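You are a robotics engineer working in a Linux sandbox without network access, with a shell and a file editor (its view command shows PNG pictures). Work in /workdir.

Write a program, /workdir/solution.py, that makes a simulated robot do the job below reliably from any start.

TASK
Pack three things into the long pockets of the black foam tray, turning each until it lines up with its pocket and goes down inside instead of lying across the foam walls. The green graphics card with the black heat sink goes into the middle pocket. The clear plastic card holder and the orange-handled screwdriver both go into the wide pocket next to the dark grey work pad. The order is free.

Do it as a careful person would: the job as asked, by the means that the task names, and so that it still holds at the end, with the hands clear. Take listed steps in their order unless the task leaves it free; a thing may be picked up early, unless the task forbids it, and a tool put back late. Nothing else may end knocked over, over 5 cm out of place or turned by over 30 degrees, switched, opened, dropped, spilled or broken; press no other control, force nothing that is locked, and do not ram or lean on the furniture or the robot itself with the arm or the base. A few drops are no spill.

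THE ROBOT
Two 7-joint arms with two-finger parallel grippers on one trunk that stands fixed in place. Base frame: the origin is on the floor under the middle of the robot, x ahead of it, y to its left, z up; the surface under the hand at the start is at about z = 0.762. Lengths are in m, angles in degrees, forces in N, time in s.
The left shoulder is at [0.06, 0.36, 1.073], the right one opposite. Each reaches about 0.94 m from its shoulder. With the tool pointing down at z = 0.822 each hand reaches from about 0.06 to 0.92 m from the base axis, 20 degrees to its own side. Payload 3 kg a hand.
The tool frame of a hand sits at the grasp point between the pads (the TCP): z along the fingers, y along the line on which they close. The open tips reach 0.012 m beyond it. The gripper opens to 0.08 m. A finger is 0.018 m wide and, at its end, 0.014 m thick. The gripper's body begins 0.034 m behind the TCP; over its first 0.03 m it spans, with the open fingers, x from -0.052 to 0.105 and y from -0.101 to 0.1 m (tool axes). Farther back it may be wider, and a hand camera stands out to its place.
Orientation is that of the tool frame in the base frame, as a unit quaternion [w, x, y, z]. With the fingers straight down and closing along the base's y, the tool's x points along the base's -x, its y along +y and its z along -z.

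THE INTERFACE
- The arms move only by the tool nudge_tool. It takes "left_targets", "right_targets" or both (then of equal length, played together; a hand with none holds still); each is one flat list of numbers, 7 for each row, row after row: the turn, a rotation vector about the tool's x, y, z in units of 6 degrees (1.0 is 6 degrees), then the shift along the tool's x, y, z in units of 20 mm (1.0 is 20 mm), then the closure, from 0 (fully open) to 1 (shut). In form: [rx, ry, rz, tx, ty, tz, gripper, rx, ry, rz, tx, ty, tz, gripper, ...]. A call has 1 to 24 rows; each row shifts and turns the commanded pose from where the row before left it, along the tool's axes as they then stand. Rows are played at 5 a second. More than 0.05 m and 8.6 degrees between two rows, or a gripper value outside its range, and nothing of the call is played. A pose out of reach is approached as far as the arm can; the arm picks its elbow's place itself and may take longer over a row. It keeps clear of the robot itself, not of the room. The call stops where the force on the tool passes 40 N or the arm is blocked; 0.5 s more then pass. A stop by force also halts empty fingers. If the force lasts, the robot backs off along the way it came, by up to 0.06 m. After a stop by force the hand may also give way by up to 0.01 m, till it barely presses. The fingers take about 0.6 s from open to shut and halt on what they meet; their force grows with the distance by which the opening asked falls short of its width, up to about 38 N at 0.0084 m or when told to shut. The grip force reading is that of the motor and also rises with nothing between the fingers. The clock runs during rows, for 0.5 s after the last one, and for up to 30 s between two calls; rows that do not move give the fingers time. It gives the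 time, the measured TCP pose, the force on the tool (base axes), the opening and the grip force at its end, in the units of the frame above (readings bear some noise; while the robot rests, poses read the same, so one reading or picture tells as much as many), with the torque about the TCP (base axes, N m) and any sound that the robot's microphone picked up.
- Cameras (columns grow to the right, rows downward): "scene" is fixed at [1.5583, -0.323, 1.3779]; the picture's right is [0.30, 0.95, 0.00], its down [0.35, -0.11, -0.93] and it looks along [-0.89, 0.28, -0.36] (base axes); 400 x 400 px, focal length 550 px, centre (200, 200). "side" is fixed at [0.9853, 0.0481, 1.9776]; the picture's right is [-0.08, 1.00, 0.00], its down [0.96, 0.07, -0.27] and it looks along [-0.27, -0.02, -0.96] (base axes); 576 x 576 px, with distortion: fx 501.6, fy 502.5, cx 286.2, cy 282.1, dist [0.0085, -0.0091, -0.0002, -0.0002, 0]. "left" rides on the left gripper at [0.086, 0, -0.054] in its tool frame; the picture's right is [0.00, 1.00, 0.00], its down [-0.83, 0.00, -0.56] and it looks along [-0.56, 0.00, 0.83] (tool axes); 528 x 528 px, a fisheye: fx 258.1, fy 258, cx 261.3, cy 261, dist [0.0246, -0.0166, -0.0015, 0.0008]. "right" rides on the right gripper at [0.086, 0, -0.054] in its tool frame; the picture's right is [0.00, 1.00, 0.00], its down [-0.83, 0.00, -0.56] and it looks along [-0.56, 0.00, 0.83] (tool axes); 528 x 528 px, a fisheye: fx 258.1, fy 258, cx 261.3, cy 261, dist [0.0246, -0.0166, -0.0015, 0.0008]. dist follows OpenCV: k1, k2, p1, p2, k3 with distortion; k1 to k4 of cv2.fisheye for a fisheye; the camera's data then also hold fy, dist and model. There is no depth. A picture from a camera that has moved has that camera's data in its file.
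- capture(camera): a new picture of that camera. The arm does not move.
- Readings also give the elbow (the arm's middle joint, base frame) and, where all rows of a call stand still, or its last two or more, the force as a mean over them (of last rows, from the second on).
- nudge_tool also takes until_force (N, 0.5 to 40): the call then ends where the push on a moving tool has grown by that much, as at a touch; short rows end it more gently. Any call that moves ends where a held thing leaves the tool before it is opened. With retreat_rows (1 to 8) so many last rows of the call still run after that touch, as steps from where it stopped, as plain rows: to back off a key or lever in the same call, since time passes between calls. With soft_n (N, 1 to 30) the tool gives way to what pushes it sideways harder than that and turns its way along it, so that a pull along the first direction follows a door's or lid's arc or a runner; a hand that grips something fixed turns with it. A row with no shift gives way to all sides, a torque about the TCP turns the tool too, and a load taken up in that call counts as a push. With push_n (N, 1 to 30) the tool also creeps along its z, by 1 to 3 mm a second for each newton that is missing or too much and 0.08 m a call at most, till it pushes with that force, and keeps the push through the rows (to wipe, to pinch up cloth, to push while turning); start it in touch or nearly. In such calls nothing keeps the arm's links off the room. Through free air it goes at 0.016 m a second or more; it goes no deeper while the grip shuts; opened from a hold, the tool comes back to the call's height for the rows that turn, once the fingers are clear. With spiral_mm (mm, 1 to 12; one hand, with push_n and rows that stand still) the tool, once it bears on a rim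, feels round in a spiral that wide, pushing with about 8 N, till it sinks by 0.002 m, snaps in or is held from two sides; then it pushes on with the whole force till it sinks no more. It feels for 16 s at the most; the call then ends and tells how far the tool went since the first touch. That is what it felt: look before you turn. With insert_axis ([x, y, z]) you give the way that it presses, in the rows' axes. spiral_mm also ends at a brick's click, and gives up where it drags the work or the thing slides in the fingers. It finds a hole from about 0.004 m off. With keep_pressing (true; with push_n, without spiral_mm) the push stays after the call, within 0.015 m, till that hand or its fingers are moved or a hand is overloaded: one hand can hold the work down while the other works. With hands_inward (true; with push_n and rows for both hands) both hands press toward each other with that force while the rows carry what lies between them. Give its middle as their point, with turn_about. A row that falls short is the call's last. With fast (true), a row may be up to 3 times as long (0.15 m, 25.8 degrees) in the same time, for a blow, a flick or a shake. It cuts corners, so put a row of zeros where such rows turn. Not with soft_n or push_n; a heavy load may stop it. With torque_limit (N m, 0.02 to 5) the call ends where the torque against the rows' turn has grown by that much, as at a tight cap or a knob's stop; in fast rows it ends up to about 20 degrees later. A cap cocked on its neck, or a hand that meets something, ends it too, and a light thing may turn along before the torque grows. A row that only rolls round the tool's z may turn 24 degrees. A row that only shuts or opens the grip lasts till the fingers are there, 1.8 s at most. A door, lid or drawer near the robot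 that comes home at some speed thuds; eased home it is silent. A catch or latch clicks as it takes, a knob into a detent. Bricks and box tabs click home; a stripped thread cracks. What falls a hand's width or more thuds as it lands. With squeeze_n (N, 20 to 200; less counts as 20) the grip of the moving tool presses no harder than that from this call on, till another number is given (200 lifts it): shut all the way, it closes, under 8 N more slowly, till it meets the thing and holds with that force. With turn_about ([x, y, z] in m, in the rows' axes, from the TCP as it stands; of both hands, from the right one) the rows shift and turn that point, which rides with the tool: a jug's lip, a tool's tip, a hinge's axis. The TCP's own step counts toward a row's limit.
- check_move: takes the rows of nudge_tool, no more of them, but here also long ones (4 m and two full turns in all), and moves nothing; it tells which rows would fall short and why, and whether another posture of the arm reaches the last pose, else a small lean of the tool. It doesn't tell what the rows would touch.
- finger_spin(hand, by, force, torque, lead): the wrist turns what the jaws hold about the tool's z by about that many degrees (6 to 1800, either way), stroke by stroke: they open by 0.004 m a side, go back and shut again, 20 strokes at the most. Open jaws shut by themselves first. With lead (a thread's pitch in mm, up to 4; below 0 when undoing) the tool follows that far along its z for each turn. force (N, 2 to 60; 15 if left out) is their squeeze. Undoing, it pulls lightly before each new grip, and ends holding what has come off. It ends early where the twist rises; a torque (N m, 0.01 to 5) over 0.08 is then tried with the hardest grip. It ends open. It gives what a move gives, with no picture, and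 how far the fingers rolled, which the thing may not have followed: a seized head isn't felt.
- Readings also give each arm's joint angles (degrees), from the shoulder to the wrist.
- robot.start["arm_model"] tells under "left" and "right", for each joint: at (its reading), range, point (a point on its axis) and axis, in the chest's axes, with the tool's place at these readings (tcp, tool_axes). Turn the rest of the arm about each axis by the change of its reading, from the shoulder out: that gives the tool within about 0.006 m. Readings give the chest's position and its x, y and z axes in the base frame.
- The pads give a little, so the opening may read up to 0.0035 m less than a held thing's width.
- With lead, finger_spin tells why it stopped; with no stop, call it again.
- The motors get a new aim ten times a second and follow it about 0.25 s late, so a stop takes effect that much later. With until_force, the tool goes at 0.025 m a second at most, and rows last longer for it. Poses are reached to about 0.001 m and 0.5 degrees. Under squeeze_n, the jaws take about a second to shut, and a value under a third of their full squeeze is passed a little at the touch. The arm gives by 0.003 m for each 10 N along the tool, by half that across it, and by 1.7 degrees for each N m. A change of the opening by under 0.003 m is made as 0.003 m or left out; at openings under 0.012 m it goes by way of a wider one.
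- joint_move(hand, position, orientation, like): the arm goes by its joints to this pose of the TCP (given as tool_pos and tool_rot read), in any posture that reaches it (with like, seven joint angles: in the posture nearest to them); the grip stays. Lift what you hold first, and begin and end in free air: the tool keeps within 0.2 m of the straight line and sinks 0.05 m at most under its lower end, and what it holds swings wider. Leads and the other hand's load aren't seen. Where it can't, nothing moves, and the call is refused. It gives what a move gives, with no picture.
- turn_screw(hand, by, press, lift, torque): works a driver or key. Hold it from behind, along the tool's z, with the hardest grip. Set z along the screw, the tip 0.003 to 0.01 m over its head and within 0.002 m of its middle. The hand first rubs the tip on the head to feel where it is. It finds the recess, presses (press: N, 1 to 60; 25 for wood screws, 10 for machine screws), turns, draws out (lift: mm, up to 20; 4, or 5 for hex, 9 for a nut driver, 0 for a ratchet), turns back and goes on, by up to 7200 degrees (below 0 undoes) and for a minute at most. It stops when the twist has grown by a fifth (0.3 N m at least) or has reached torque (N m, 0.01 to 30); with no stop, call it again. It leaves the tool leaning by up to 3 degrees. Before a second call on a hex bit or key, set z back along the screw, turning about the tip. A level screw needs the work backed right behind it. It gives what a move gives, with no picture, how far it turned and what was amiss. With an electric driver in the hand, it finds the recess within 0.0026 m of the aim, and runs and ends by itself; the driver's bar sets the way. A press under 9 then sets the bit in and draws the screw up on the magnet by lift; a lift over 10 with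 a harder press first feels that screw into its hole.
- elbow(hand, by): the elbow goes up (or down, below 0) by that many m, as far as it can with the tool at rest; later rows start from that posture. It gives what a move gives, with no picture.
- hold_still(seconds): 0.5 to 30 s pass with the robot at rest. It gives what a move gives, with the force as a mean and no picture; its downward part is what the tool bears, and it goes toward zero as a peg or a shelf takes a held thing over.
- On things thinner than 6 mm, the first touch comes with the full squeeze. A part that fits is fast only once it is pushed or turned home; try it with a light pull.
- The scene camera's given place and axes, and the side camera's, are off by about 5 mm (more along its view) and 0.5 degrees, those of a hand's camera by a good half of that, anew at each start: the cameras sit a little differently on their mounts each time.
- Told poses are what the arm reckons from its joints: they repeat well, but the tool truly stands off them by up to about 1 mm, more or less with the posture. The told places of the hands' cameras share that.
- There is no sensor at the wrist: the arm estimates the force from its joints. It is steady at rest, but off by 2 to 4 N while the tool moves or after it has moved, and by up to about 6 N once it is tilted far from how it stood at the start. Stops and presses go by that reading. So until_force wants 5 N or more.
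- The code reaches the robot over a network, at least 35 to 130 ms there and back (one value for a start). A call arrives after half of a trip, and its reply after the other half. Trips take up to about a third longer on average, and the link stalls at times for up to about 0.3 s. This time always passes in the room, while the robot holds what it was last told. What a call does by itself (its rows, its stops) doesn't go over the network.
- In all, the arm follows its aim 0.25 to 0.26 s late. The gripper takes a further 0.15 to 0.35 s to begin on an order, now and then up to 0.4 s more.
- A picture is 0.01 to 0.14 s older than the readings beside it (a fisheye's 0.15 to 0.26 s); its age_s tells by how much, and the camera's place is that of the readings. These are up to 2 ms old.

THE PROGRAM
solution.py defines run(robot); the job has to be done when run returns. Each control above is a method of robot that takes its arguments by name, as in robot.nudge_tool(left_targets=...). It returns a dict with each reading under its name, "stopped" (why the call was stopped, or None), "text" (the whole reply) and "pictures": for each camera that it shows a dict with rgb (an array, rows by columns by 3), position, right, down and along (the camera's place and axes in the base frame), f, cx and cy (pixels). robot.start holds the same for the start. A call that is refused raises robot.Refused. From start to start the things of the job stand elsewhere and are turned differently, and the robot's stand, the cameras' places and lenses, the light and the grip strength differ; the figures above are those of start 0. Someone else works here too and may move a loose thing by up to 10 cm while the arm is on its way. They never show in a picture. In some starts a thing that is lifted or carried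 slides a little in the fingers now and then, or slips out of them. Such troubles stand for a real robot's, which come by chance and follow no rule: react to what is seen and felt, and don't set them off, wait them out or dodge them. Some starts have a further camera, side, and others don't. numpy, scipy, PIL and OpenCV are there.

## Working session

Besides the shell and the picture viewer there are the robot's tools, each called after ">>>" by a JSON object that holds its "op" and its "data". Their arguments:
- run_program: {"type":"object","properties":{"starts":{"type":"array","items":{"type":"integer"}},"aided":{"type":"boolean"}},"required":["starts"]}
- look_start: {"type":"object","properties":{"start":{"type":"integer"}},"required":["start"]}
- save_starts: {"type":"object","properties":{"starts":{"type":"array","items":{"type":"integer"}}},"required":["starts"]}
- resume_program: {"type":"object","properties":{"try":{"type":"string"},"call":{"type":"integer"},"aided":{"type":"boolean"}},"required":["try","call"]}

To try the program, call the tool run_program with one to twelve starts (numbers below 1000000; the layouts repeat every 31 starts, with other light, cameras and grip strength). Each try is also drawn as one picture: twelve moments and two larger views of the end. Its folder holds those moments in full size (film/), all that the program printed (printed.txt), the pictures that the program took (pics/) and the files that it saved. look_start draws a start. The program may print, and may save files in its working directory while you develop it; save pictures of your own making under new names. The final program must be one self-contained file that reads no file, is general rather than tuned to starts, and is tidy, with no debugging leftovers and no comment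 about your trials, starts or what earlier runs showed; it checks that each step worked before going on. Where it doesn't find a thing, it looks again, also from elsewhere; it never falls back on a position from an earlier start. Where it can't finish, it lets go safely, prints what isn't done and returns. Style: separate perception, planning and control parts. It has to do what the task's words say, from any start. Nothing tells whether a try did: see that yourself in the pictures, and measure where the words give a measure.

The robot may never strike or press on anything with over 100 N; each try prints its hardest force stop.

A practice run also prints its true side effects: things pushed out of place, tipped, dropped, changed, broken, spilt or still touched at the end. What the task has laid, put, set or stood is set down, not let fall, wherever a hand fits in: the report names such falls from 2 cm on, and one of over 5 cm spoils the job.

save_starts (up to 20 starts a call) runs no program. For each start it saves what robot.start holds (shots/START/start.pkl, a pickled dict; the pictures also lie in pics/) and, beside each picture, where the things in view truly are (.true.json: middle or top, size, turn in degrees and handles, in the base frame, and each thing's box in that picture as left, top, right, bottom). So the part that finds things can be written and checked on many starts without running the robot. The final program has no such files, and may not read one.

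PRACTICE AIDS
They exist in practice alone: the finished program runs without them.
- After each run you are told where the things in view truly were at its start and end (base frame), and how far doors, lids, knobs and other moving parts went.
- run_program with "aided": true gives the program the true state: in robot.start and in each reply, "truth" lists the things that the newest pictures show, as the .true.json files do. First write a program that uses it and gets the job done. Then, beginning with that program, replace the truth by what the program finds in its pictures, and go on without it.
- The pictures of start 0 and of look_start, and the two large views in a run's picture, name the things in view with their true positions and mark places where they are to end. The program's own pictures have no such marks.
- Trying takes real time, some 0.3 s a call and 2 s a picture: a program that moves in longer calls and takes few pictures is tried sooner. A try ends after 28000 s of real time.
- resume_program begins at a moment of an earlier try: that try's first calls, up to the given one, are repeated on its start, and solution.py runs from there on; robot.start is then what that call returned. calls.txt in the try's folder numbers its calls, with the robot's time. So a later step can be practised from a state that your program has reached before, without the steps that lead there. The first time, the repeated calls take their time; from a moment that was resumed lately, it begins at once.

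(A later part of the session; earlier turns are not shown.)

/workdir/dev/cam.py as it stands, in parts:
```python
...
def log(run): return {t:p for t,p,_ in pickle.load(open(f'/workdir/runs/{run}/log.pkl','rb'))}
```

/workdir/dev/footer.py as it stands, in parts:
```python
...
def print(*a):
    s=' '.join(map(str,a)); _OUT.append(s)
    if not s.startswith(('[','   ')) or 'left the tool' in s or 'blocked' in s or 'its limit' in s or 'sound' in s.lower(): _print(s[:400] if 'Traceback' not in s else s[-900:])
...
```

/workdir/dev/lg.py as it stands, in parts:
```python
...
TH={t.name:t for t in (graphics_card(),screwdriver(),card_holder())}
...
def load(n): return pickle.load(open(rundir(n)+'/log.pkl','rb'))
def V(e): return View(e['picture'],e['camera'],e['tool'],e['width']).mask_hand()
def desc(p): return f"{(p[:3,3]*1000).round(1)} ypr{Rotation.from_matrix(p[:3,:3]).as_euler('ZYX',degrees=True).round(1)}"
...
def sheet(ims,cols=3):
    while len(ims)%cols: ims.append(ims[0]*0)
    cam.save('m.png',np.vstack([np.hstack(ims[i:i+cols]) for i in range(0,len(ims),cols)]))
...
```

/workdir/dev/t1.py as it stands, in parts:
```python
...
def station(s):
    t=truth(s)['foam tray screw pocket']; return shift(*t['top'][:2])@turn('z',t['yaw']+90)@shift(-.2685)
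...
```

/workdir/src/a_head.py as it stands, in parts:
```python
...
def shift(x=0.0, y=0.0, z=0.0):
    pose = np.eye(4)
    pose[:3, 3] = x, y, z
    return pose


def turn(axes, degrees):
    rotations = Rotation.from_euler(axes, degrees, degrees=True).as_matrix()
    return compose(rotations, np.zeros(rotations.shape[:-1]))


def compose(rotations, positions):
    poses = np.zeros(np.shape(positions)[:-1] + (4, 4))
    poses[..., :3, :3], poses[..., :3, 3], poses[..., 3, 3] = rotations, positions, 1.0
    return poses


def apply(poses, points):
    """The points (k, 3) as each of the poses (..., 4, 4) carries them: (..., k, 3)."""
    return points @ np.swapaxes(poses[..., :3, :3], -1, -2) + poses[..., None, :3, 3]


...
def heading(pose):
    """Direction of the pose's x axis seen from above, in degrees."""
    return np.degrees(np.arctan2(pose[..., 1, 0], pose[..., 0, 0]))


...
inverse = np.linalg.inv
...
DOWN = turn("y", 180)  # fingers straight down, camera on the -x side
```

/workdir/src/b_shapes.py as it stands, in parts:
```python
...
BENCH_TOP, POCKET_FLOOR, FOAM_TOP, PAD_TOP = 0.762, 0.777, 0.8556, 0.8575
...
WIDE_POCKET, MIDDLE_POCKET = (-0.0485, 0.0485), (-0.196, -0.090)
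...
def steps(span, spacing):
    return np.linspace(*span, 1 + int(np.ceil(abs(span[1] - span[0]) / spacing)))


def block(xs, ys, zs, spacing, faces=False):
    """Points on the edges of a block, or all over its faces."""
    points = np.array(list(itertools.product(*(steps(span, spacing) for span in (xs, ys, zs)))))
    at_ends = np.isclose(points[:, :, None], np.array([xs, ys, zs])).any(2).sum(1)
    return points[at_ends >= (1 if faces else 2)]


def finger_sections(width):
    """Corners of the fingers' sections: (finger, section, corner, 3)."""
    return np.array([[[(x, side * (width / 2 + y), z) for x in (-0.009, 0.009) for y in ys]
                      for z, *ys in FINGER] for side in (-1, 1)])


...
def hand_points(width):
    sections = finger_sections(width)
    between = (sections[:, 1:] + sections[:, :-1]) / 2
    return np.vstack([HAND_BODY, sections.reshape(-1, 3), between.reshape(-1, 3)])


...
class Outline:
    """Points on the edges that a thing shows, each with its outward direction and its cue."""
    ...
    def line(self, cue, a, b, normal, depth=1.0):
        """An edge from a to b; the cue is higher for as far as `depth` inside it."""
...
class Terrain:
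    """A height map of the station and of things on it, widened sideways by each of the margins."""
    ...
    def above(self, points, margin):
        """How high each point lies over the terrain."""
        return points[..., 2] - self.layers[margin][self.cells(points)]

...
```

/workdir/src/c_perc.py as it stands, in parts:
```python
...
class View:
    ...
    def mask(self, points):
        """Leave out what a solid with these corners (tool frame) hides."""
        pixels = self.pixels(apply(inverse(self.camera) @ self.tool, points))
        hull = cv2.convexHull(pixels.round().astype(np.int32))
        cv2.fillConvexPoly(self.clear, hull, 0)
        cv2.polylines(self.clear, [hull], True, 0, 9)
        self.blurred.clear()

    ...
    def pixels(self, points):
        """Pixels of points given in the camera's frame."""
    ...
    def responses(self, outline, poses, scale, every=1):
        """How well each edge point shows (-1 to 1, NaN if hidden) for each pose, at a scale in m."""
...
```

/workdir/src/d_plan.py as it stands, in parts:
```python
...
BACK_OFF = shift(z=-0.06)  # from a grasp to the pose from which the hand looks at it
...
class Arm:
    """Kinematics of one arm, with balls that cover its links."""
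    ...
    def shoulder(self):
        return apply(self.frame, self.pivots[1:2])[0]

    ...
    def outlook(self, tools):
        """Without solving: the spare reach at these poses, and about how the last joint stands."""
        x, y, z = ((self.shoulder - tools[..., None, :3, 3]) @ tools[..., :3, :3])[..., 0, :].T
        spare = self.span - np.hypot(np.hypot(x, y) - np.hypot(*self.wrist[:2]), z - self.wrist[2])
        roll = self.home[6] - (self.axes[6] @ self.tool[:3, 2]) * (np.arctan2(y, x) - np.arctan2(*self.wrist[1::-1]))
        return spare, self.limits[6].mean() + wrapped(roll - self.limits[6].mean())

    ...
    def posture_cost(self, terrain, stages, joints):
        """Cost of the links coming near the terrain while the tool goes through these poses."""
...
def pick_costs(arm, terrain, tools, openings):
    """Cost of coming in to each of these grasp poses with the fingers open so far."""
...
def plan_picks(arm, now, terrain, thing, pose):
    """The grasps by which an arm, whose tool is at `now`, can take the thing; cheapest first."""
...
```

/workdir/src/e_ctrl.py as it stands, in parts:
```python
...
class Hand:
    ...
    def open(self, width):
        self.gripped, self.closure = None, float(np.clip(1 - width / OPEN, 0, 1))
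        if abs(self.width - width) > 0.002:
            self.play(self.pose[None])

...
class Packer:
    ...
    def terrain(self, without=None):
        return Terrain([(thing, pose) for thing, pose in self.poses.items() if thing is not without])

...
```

View /workdir/dev/m.png

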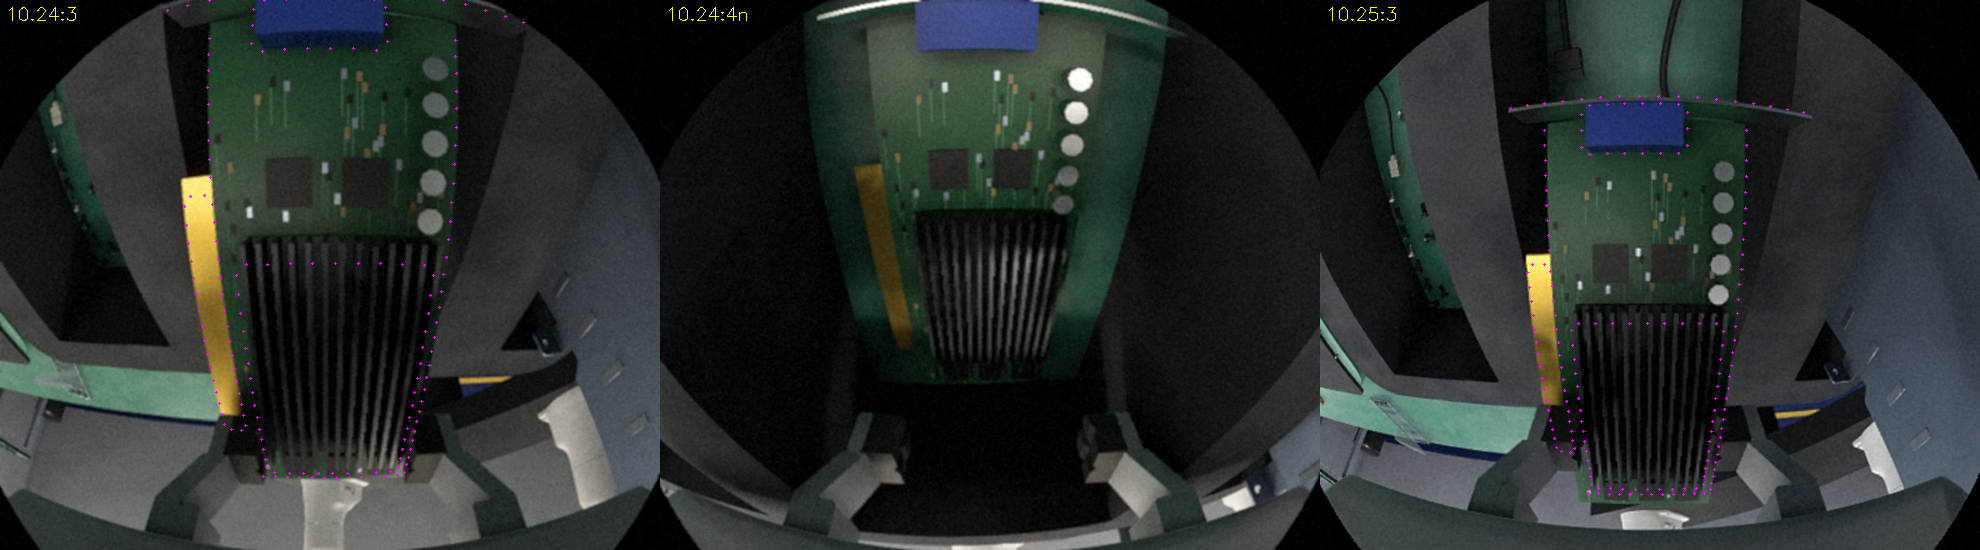

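View /workdir/runs/010_start24/film.png

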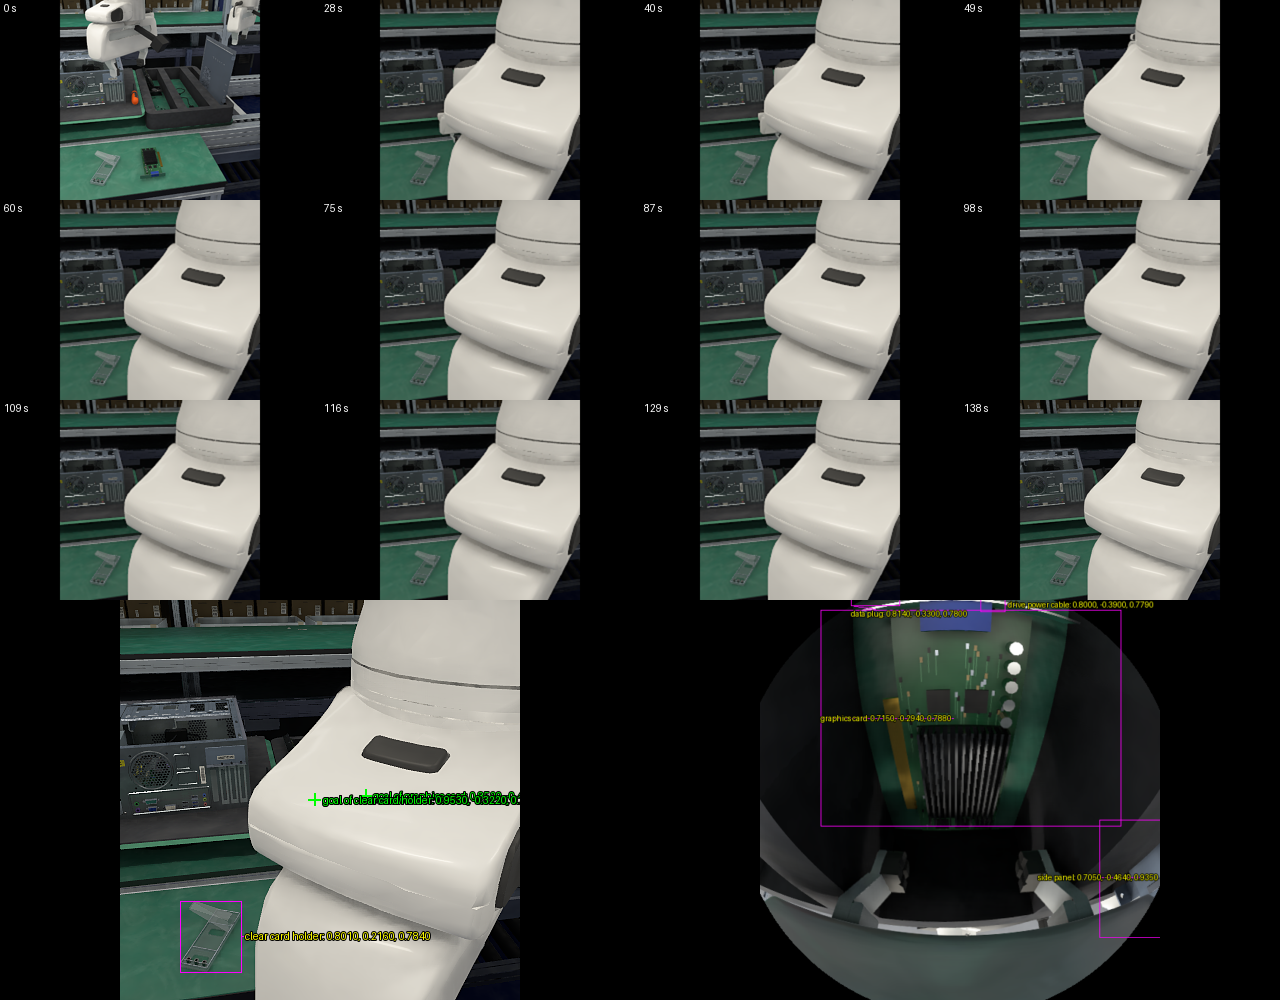

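```bash
cd /workdir/dev; python - <<'E'
from lg import *
ims=[]
for r,i in (('10.24',4),('10.24',3),('10.25',4)):
    e=load(r)[i]; v=V(e); k=1.25; im=(255*(e['picture']['rgb']/255.)**.5).astype(np.uint8); im=cv2.resize(im,None,fx=k,fy=k,interpolation=cv2.INTER_CUBIC)
    for z,c in ((FOAM_TOP,(255,0,0)),(POCKET_FLOOR,(255,255,0))):
        for ys in (MIDDLE_POCKET,WIDE_POCKET):
            P=block((0,.3),ys,(z,z),.008); P=P[(P[:,0]==0)|np.isclose(P[:,1],ys[0])|np.isclose(P[:,1],ys[1])]
            for u in v.pixels(apply(inverse(v.camera),P)): cv2.circle(im,(int((u[0]+.5)*k),int((u[1]+.5)*k)),1,c,-1)
    P=finger_sections(e['width']).reshape(-1,3)
    for u in v.pixels(apply(inverse(v.camera)@v.tool,P)): cv2.circle(im,(int((u[0]+.5)*k),int((u[1]+.5)*k)),1,(0,255,255),-1)
    ims.append(im[:560]); print(desc(e['tool']@inverse(DOWN)))
sheet(ims)
E
grep -h "plan_descent" -A3 ../runs/01[0]_*/trace.txt ../runs/009*/trace.txt | grep -A2 "thing \[[0-9.]*, -1[0-9][0-9]" | cut -c1-170 | grep -v "^--" | head -60
```

```text
[  43.  -148.7  838.1] ypr[-178.4   -9.9    2.9]
[  48.  -144.8  929.5] ypr[-178.7  -16.5   -0.3]
[  68.2 -142.9  923.5] ypr[179.9  -5.1   3.6]
[62s c23] plan_descent: cost 2.1 thing [85.1, -147.1, 803.5] ypr[-176.7, -18.3, 2.4] tool [49.3, -144.7, 834.7] ypr[-176.7, -18.9, 2.4] swing 0 (0.0)
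[69s c25] creep: short 0.6 F [-0.2, -0.2, -0.7] (0.0)
[75s c27] creep: short 0.9 F [0.5, -1.3, -0.4] (0.0)
[63s c22] plan_descent: cost 1.9 thing [82.3, -146.0, 801.5] ypr[-177.2, -17.2, 1.4] tool [44.7, -144.1, 832.2] ypr[-177.2, -16.6, 1.4] swing 0 (0.0)
[69s c24] creep: short 1.2 F [0.8, 0.8, -0.4] (0.0)
[75s c26] creep: short 1.1 F [-1.2, -1.1, 0.7] (0.0)
[62s c21] plan_descent: cost 1.6 thing [82.9, -147.3, 799.7] ypr[-177.7, -15.4, 2.4] tool [39.1, -144.5, 834.3] ypr[-177.8, -17.9, 2.4] swing 0 (0.0)
[68s c23] creep: short 0.8 F [-1.2, 0.1, 1.6] (0.0)
[74s c25] creep: short 0.2 F [1.6, 0.3, -0.6] (0.0)
[60s c21] plan_descent: cost 2.0 thing [84.1, -147.6, 802.8] ypr[-178.2, -17.2, 2.8] tool [46.8, -144.6, 832.8] ypr[-178.0, -13.3, 2.7] swing 0 (0.0)
[67s c23] creep: short 0.6 F [0.6, 0.5, -0.8] (0.0)
[73s c25] creep: short 1.1 F [-0.7, 0.2, -0.2] (0.0)
[62s c22] plan_descent: cost 1.8 thing [85.3, -145.8, 800.3] ypr[-178.9, -17.2, -0.0] tool [47.8, -143.2, 830.4] ypr[-178.9, -17.3, -0.0] swing 0 (0.0)
[68s c24] creep: short 1.2 F [-2.7, 3.4, 2.7] (0.0)
[74s c26] creep: short 2.7 F [0.3, 1.2, -3.4] (0.0)
[65s c24] plan_descent: cost 1.7 thing [83.4, -146.4, 799.2] ypr[-176.9, -15.0, 2.3] tool [40.2, -144.6, 834.1] ypr[-177.1, -17.8, 2.3] swing 0 (0.0)
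[71s c26] creep: short 0.7 F [-1.2, 1.5, 2.1] (0.0)
[78s c28] creep: short 1.1 F [-0.6, -0.1, -0.3] (0.0)
[94s c36] plan_descent: cost 2.3 thing [83.4, -144.8, 803.8] ypr[-174.3, -18.5, 2.4] tool [46.8, -145.1, 834.9] ypr[-174.3, -18.4, 2.4] swing 0 (0.0)
[100s c38] creep: short 0.9 F [0.4, -1.1, -0.4] (0.0)
[107s c40] creep: short 1.3 F [0.6, -0.1, -2.0] (0.0)
[64s c23] plan_descent: cost 2.3 thing [81.7, -148.3, 805.0] ypr[-178.4, -18.4, 4.3] tool [45.1, -145.4, 836.1] ypr[-178.2, -15.4, 4.3] swing 0 (0.0)
[70s c25] creep: short 0.6 F [-0.4, 0.6, 0.8] (0.0)
[77s c27] creep: short 0.8 F [-0.2, 0.3, 0.5] (0.0)
[60s c21] plan_descent: cost 1.8 thing [81.9, -146.9, 801.2] ypr[-178.9, -16.5, 2.6] tool [43.9, -144.4, 832.0] ypr[-178.6, -9.8, 2.5] swing 0 (0.0)
   stop c22: in row 24 (right hand): the force on the tool changed by as much as was  F [0.0, 1.5, 2.3] w 0.0456 z 0.8368
[66s c22] creep: short 4.7 F [0.0, 1.5, 2.3] (0.0)
[85s c27] plan_descent: cost 2.0 thing [89.5, -149.4, 801.7] ypr[179.2, -16.5, 3.2] tool [71.6, -144.5, 831.0] ypr[179.8, -4.7, 3.1] swing 0 (0.0)
   stop c28: in row 24 (right hand): the force on the tool changed by as much as was  F [-3.3, 0.9, 1.4] w 0.0455 z 0.8358
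[91s c28] creep: short 4.6 F [-3.3, 0.9, 1.4] (0.0)
[56s c21] plan_descent: cost 1.9 thing [85.6, -146.9, 801.6] ypr[-178.9, -17.3, 1.4] tool [49.2, -143.8, 831.5] ypr[-178.9, -15.2, 1.4] swing 0 (0.0)
Trouble with the graphics card: the arm would touch something.
   stop c22: in row 24 (right hand): the force on the tool changed by as much as was  F [-2.1, 1.1, -1.6] w 0.0456 z 0.8281
[54s c20] plan_descent: cost 1.3 thing [84.2, -145.5, 795.3] ypr[-178.9, -13.3, -0.1] tool [44.6, -143.0, 824.5] ypr[-178.9, -0.2, -0.1] swing 0 (0.0)
Trouble with the graphics card: the arm would touch something.
   stop c21: in row 24 (right hand): the force on the tool passed its limit at 40 N ( F [-2.3, 0.2, 1.8] w 0.0454 z 0.8206
[53s c21] plan_descent: cost 1.5 thing [82.3, -145.0, 797.7] ypr[-179.4, -15.2, -0.1] tool [45.3, -143.0, 826.4] ypr[-179.4, -6.8, -0.1] swing 0 (0.0)
Trouble with the graphics card: the arm would touch something.
   stop c22: in row 24 (right hand): the force on the tool passed its limit at 40 N ( F [-1.8, -0.1, 0.1] w 0.0458 z 0.8224
[56s c22] plan_descent: cost 1.6 thing [85.4, -146.0, 798.0] ypr[-178.8, -15.3, -0.0] tool [47.7, -143.1, 826.1] ypr[-178.8, -6.3, -0.0] swing 0 (0.0)
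Trouble with the graphics card: the arm would touch something.
   stop c23: in row 22 (right hand): the force on the tool changed by as much as was  F [0.8, -1.4, -2.3] w 0.0456 z 0.8264
[57s c22] plan_descent: cost 2.0 thing [86.8, -146.3, 802.8] ypr[-177.4, -17.6, 2.3] tool [48.8, -144.5, 833.8] ypr[-177.4, -17.3, 2.3] swing 0 (0.0)
[64s c24] creep: short 0.7 F [0.6, 1.0, -1.5] (0.0)
[70s c26] creep: short 0.7 F [-0.2, 0.5, -2.5] (0.0)
[57s c22] plan_descent: cost 2.2 thing [81.4, -148.1, 801.3] ypr[-179.8, -16.5, 2.6] tool [44.2, -144.3, 832.7] ypr[-179.6, -12.5, 2.6] swing 0 (0.0)
Trouble with the graphics card: the arm would touch something.
   stop c23: in row 24 (right hand): the force on the tool changed by as much as was  F [-1.6, -0.7, 1.0] w 0.0455 z 0.8266
```

View /workdir/dev/m.png

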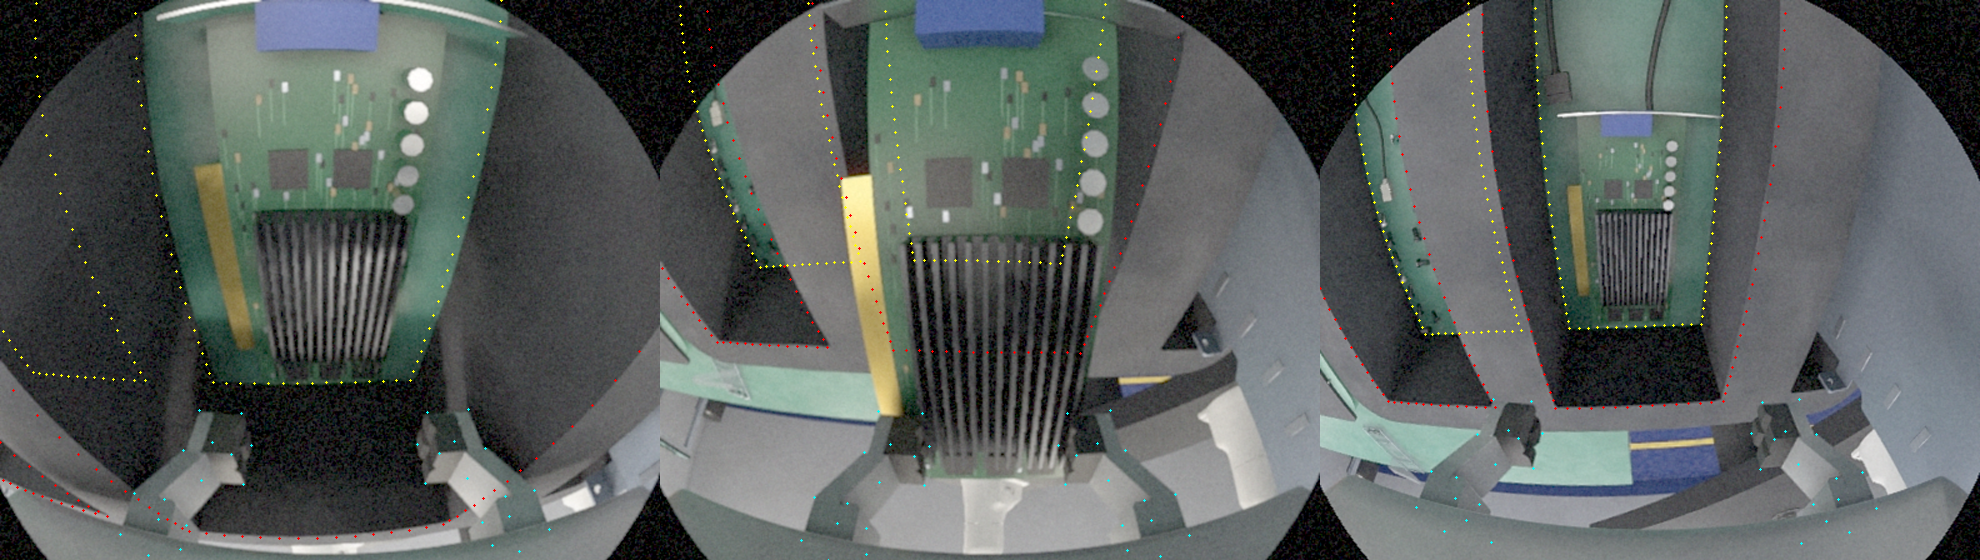

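```bash
cd /workdir/dev; cat > f1.py <<'E'
from lg import *
import collections
t=TH['screwdriver']; terrain=Terrain()
stands={}
for s in range(31):
    st=pickle.load(open(f'/workdir/shots/{s}/start.pkl','rb')); fr=inverse(station(s)); stands.setdefault(tuple(fr[:2,3].round(2)),[]).append((s,st,fr))
rng=np.random.default_rng(0)
for key,l in sorted(stands.items()):
    s,st,fr=l[0]; arms={h:Arm(st,h) for h in ('left','right')}
    for a in arms.values(): a.frame=fr
    out=[]
    for k in range(6):
        pose=shift(.107+rng.normal(0,.0025),.1315+rng.normal(0,.0015),.8731)@turn('z',-2.4+rng.normal(0,.5))@turn('y',2.5)
        p=[(c,h,g) for h,a in arms.items() for c,g in plan_picks(a,fr@shift(.5,0,1.1)@DOWN,terrain,t,pose)[:1]]
        c,h,g=min(p,key=lambda x:x[0]) if p else (np.inf,'-',None)
        out.append(f'{c:.1f}{h[0]}')
    print(key,[x[0] for x in l],out,g and desc(g.pose@inverse(DOWN)),g and g.opening)
E
python f1.py
```

```text
(np.float64(-0.63), np.float64(-0.45)) [5, 24, 25] ['10.5r', '10.5r', 'inf-', '9.1r', '8.0r', '9.6r'] [-42.   0.   3.] ypr[-178.1   51.3  -12.9] 0.06
(np.float64(-0.63), np.float64(-0.4)) [18, 30] ['7.4r', '5.9r', '7.4r', '5.1r', '5.6r', '6.1r'] [-37.   0.   3.] ypr[176.9  37.9  -5.1] 0.043
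(np.float64(-0.63), np.float64(0.0)) [0] ['5.3l', '5.1l', '8.0l', '6.1l', '9.5l', '5.3l'] [-37.   0.   3.] ypr[-169.1   15.    -4.1] 0.06
(np.float64(-0.58), np.float64(-0.45)) [1, 6, 9, 15, 16, 20, 23, 28, 29] ['7.6r', '7.1r', '5.9r', '8.2r', 'inf-', '6.4r'] [-37.   0.   3.] ypr[-174.2   37.6  -10.1] 0.06
(np.float64(-0.58), np.float64(-0.4)) [4, 8, 11, 13, 19, 26] ['5.0r', '4.5r', '7.0r', '5.4r', '5.3r', '5.1r'] [-37.   0.   3.] ypr[-176.   38.    0.] 0.043
(np.float64(-0.58), np.float64(-0.35)) [7, 14, 17, 21] ['6.1r', '5.3r', '5.5r', '4.9r', '4.6r', '4.5r'] [-32.   0.   3.] ypr[180.  45.   0.] 0.043
(np.float64(-0.53), np.float64(-0.45)) [2, 3, 12, 22] ['5.9r', '7.0r', '5.8r', '8.5r', '8.7r', '6.1r'] [-32.   0.   3.] ypr[176.1  44.4 -11.2] 0.043
(np.float64(-0.53), np.float64(-0.4)) [10, 27] ['5.3r', '4.4r', '7.1r', '7.1r', '4.3r', '6.2r'] [-37.   0.   3.] ypr[173.8  37.6 -10.1] 0.043
```

```bash
cd /workdir/dev; cat > f2.py <<'E'
from lg import *
t=TH['screwdriver']; terrain=Terrain()
for s,pose in ((25,shift(.1104,.1322,.8731)@turn('z',-2.8)@turn('y',2.5)),(25,shift(.107,.1315,.8731)@turn('z',-2.4)@turn('y',2.5)),(1,shift(.111,.133,.8731)@turn('z',-2.4)@turn('y',2.5)),(14,shift(.107,.1315,.8731)@turn('z',-2.4)@turn('y',2.5))):
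    st=pickle.load(open(f'/workdir/shots/{s}/start.pkl','rb')); arm=Arm(st,'right'); arm.frame=inverse(station(s))
    tools=pose@np.array([g.pose for g in t.grasps]); op=np.array([g.opening for g in t.grasps]); gc=np.array([g.cost for g in t.grasps])
    strain=np.maximum(arm.strain(tools),arm.strain(tools@BACK_OFF)); pc=pick_costs(arm,terrain,tools,op)
    ok=np.isfinite(pc); post=np.full(len(tools),np.inf); post[ok]=arm.posture_cost(terrain,[(tools@BACK_OFF)[ok],tools[ok]],None)
    print(s,'shoulder',arm.shoulder.round(2),'n',len(tools),'strain ok',np.isfinite(strain).sum(),'hand ok',ok.sum(),'post ok',np.isfinite(post).sum())
    for i in np.argsort(pc+gc+np.minimum(post,6))[:6]:
        g=t.grasps[i]; P=apply(tools[i],hand_points(op[i])); m=[terrain.above(P,k) for k in range(1,7)]; k=next((k for k in range(6) if m[k].min()<-.001),5)
        print('  ',desc(g.pose@inverse(DOWN)),op[i],f'g {gc[i]:.1f} strain {strain[i]:.1f} spare {arm.outlook(tools[i])[0]*1000:.0f} crowd {pc[i]-strain[i]:.1f} post {post[i]:.1f}','worst',(hand_points(op[i])[m[k].argmin()]*1000).round(),(P[m[k].argmin()]*1000).round())
E
python f2.py
```

```text
Traceback (most recent call last):
  File "/workdir/dev/f2.py", line 7, in <module>
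    ok=np.isfinite(pc); post=np.full(len(tools),np.inf); post[ok]=arm.posture_cost(terrain,[(tools@BACK_OFF)[ok],tools[ok]],None)
                                                                  ~~~~~~~~~~~~~~~~^^^^^^^^^^^^^^^^^^^^^^^^^^^^^^^^^^^^^^^^^^^^^^^
  File "all", line 784, in posture_cost
  File "all", line 768, in crowding
ValueError: cannot reshape array of size 0 into shape (0,newaxis,3)
```

```bash
cd /workdir/dev; sed -i "s/ok=np.isfinite(pc); post/ok=np.isfinite(strain); post/; s/'hand ok',ok.sum()/'hand ok',np.isfinite(pc).sum()/; s/np.argsort(pc+gc+np.minimum(post,6))/np.argsort(strain+np.minimum(np.nan_to_num(pc-strain,nan=6),6)+gc+np.minimum(post,6))/" f2.py; python f2.py 2>&1 | grep -v Warn
```

```text
  for i in np.argsort(strain+np.minimum(np.nan_to_num(pc-strain,nan=6),6)+gc+np.minimum(post,6))[:6]:
25 shoulder [-0.34 -0.66  1.07] n 2664 strain ok 168 hand ok 0 post ok 134
   [-32.   0.   3.] ypr[173.   35.3 -24.8] 0.06 g 4.8 strain 0.9 spare 6 crowd inf post 0.0 worst [ -9. -44.  11.] [ 74. 180. 880.]
   [-32.   0.   3.] ypr[169.1  41.6 -27.2] 0.06 g 5.1 strain 0.7 spare 8 crowd inf post 0.0 worst [ -9. -44.  11.] [ 76. 180. 880.]
   [-32.   0.   3.] ypr[169.   35.3 -24.8] 0.06 g 4.2 strain 1.6 spare 2 crowd inf post 0.0 worst [ -9. -44.  11.] [ 77. 180. 880.]
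   [-32.   0.   3.] ypr[165.1  41.6 -27.2] 0.06 g 4.5 strain 1.5 spare 3 crowd inf post 0.0 worst [ -9. -44.  11.] [ 79. 180. 880.]
   [-32.   0.   3.] ypr[164.4  47.8 -30.6] 0.06 g 5.4 strain 0.7 spare 8 crowd inf post 0.0 worst [ -9. -44.  11.] [ 78. 180. 880.]
   [-32.   0.   3.] ypr[176.8  28.  -22.8] 0.06 g 4.5 strain 1.6 spare 2 crowd inf post 0.0 worst [  9. -44.  11.] [ 88. 178. 888.]
25 shoulder [-0.34 -0.66  1.07] n 2664 strain ok 204 hand ok 4 post ok 178
   [-42.   0.   3.] ypr[-175.9   44.4  -11.2] 0.06 g 6.2 strain 1.6 spare 2 crowd 0.6 post 0.0 worst [  9. -44.  11.] [ 72. 179. 883.]
   [-42.   0.   3.] ypr[-178.1   51.3  -12.9] 0.06 g 6.6 strain 1.1 spare 5 crowd 1.5 post 0.0 worst [  9. -44.  11.] [ 72. 179. 884.]
   [-42.   0.   3.] ypr[-178.1   51.3  -12.9] 0.043 g 7.4 strain 1.1 spare 5 crowd 1.5 post 0.0 worst [  9. -36.  11.] [ 74. 171. 883.]
   [-42.   0.   3.] ypr[-175.9   44.4  -11.2] 0.043 g 7.1 strain 1.6 spare 2 crowd 1.5 post 0.0 worst [  9. -36.  11.] [ 73. 171. 881.]
   [-32.   0.   3.] ypr[169.   35.3 -24.8] 0.06 g 4.2 strain 1.2 spare 5 crowd inf post 0.0 worst [  9. -44.  11.] [ 88. 176. 889.]
   [-32.   0.   3.] ypr[173.   35.3 -24.8] 0.06 g 4.8 strain 0.6 spare 9 crowd inf post 0.0 worst [  9. -44.  11.] [ 85. 177. 889.]
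1 shoulder [-0.29 -0.66  1.07] n 2664 strain ok 528 hand ok 0 post ok 474
   [-32.   0.   3.] ypr[-179.9   44.4  -11.2] 0.06 g 2.7 strain 0.9 spare 6 crowd inf post 0.0 worst [ -9. -44.  11.] [ 76. 180. 870.]
   [-32.   0.   3.] ypr[177.9  51.3 -12.9] 0.06 g 3.1 strain 0.7 spare 8 crowd inf post 0.0 worst [ -9. -44.  11.] [ 77. 180. 870.]
   [-12.   0.   3.] ypr[172.8  28.  -22.8] 0.06 g 3.4 strain 0.4 spare 11 crowd inf post 0.0 worst [ -9. -44.  11.] [ 96. 180. 879.]
   [-12.   0.   3.] ypr[169.   35.3 -24.8] 0.06 g 3.7 strain 0.2 spare 14 crowd inf post 0.0 worst [ -9. -44.  11.] [ 98. 180. 879.]
   [-32.   0.   3.] ypr[168.8  28.  -22.8] 0.06 g 3.7 strain 0.2 spare 14 crowd inf post 0.0 worst [ -9. -44.  11.] [ 79. 181. 880.]
   [-32.   0.   3.] ypr[172.8  28.  -22.8] 0.06 g 3.9 strain 0.0 spare 18 crowd inf post 0.0 worst [ -9. -44.  11.] [ 76. 181. 880.]
14 shoulder [-0.29 -0.56  1.07] n 2664 strain ok 2352 hand ok 196 post ok 2144
   [-37.   0.   3.] ypr[176.9  37.9  -5.1] 0.043 g 2.9 strain 0.0 spare 79 crowd 1.5 post 0.0 worst [  9. -36.  11.] [ 86. 169. 876.]
   [-42.   0.   3.] ypr[-172.   15.    0.] 0.06 g 3.9 strain 0.0 spare 55 crowd 0.6 post 0.2 worst [  9. -44.  11.] [ 72. 179. 869.]
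   [-37.   0.   3.] ypr[176.   44.9  -5.6] 0.043 g 3.2 strain 0.0 spare 82 crowd 1.5 post 0.0 worst [  9. -36.  11.] [ 86. 168. 878.]
   [-37.   0.   3.] ypr[173.8  37.6 -10.1] 0.043 g 3.2 strain 0.0 spare 88 crowd 1.5 post 0.0 worst [  9. -36.  11.] [ 86. 169. 879.]
   [-37.   0.   3.] ypr[180.  52.   0.] 0.043 g 3.4 strain 0.0 spare 76 crowd 1.5 post 0.0 worst [ -9. -36.  11.] [ 74. 169. 864.]
   [-37.   0.   3.] ypr[172.1  44.4 -11.2] 0.043 g 3.5 strain 0.0 spare 90 crowd 1.5 post 0.0 worst [  9. -36.  11.] [ 86. 168. 881.]
```

```bash
cd /workdir/dev; cat > g2.py <<'E'
from lg import *
import collections
res=collections.defaultdict(list)
offs=steps((-.008,.008),.00025); poses=compose(np.eye(3),offs[:,None]*(0,1,0))
for d in sorted(glob.glob('/workdir/runs/0*/log.pkl')):
    s=int(d.split('start')[1].split('/')[0])
    if int(d.split('/')[3][:3])<8: continue
    for i,e in enumerate(pickle.load(open(d,'rb'))):
        fix=inverse(station(s))@inverse(e['frame']); e=dict(e,camera=fix@e['camera'],tool=fix@e['tool']); c=e['camera'][:3,3]
        if not(-.05<c[0]<.35 and -.25<c[1]<.1): continue
        v=V(e)
        if 'held' in e: v.mask(apply(e['held'][1],TH[e['held'][0]].points))
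        kind=('held ' if 'held' in e else 'free ')+('high' if c[2]>1.02 else 'mid' if c[1]<-.07 else 'wide')
        row=[]
        for y,n in ((-.196,1),(-.090,-1),(-.0485,1),(.0485,-1)):
            o=Outline(.004).line('foam',(0.005,y,FOAM_TOP),(.25,y,FOAM_TOP),(0,n,0),.02)
            r=v.responses(o,poses,.0012 if c[2]<1.02 else .0018); ok=np.isfinite(r).all(0)
            if ok.sum()<10: row.append(np.nan); continue
            sc=r[:,ok].mean(1); w=np.maximum(0,sc-.8*sc.max()); row.append(offs@w/w.sum()*1000 if sc.max()>.3 else np.nan)
        res[kind,int(round(heading(e['tool']@inverse(DOWN))/90))%4*90].append(row)
for k,v in sorted(res.items()):
    v=np.array(v); print(k,len(v),'median',np.nanmedian(v,0).round(1),'sd',np.nanstd(v,0).round(1),'n',np.isfinite(v).sum(0))
E
python g2.py 2>&1 | grep -v -i "warn\|nanvar\|nanmed"
```

```text
('free high', 0) 65 median [ 0.4 -1.4 -0.3 -1.3] sd [0.8 1.2 1.  1.2] n [65 65 62 65]
('free high', 90) 11 median [-0.5 -0.3  0.7 -0.8] sd [1.8 1.6 1.9 2.1] n [ 5  9 10 11]
('free high', 180) 19 median [ 1.2 -0.   0.6 -0.3] sd [1.8 1.9 2.7 2.2] n [19 19 15 19]
('free mid', 90) 19 median [ nan -0.2 -0.4 -1.7] sd [nan 1.3 1.6 1.8] n [ 0 19  7 19]
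('free mid', 180) 17 median [ 0.7 -0.8 -0.1 -2.2] sd [2.2 2.2 2.2 2.1] n [16 16 17  8]
('free wide', 0) 7 median [ 1.8 -0.1  1.1  0.2] sd [0.3 0.2 0.3 0.4] n [6 7 7 7]
('free wide', 180) 22 median [ 1.5  0.2  0.9 -0.3] sd [2.1 1.9 1.9 1.8] n [22 22 22 22]
('held high', 180) 4 median [1.9 1.1 1.9 0.8] sd [1.7 1.6 1.5 1.6] n [4 4 4 4]
('held mid', 90) 30 median [ nan -0.1 -0.6 -2.1] sd [nan 1.3 1.7 2. ] n [ 0 30 19 27]
('held mid', 180) 24 median [ 4.   nan -0.  -2.7] sd [0.  nan 2.  1.8] n [ 1  0 24 18]
('held wide', 0) 1 median [ nan -0.1  0.4 -0.5] sd [nan  0.  0.  0.] n [0 1 1 1]
('held wide', 180) 18 median [ 1.1 -0.1  0.6 -0.8] sd [2.2 1.9 1.8 1.7] n [18 18 18 18]
```

```bash
cd /workdir/dev; sed -n 1,10p ../runs/010_start25/trace.txt | cut -c1-220; python lg.py 10.25:0 10.24:0 10.22:0
```

```text
[0s c0] find_tray: [761.1, -130.6, 0.0] ypr[-44.7, 0.0, 0.0] (2.4)
[0s c0] sight: graphics card True [-208.9, 105.3, 762.0] ypr[0.5, 0.0, 0.0] [0.54, 0.42, 0.41, 0.34, 0.33, 0.32, 0.54, 0.43] (2.3)
[0s c0] sight: screwdriver True [61.7, 106.4, 890.3] ypr[-119.6, -23.5, 0.0] [0.32, 0.28, 0.22, 0.26, 0.25, 0.28, 0.54, 0.56] (1.5)
[0s c0] sight: card holder True [-258.1, 265.8, 762.0] ypr[2.7, 0.0, 0.0] [0.59, 0.58, 0.42, 0.58, 0.59, 0.25, 0.34, 0.15, 0.14, 0.41, 0.41, 0.39, 0.59, 0.59] (5.5)
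[16s] elbow left pred [-1.0, -53.0, -12.0, 148.0, -10.0, 84.0, -8.0] real [-2.0, -53.0, -12.0, 149.0, -10.0, 84.0, -8.0] sw 17 -> [-11.0, -52.0, -5.0, 149.0, -4.0, 83.0, -14.0] sw 7 dt 1.2 moved 0.2
[23s c6] look: #0 right tool [115.9, -83.6, 989.4] ypr[15.3, -0.1, 0.3] q [4.0, 37.0, 5.0, 76.0, -3.0, 66.0, 38.0] (0.0)
[23s c6] tray_offset: [1.0, 0.8, 0.0] ypr[-0.5, 0.0, 0.0] sc 0.67 (0.1)
[23s c6] sight: graphics card False [-210.9, 102.5, 762.0] ypr[1.1, 0.0, 0.0] [0.13, 0.17, 0.14, 0.19, 0.1, 0.16, 0.24, 0.26, 0.0, 0.0] (0.5)
[23s c6] sight: screwdriver True [63.4, 98.3, 898.8] ypr[-99.8, -35.8, 0.0] [0.81, 0.81, 0.52, 0.53, 0.44, 0.53, 0.84, 0.84, 0.21, 0.22, 0.75] (0.5)
[23s c6] sight: card holder False [-261.6, 262.6, 762.0] ypr[3.3, 0.0, 0.0] [0.0, 0.0] (0.1)
```

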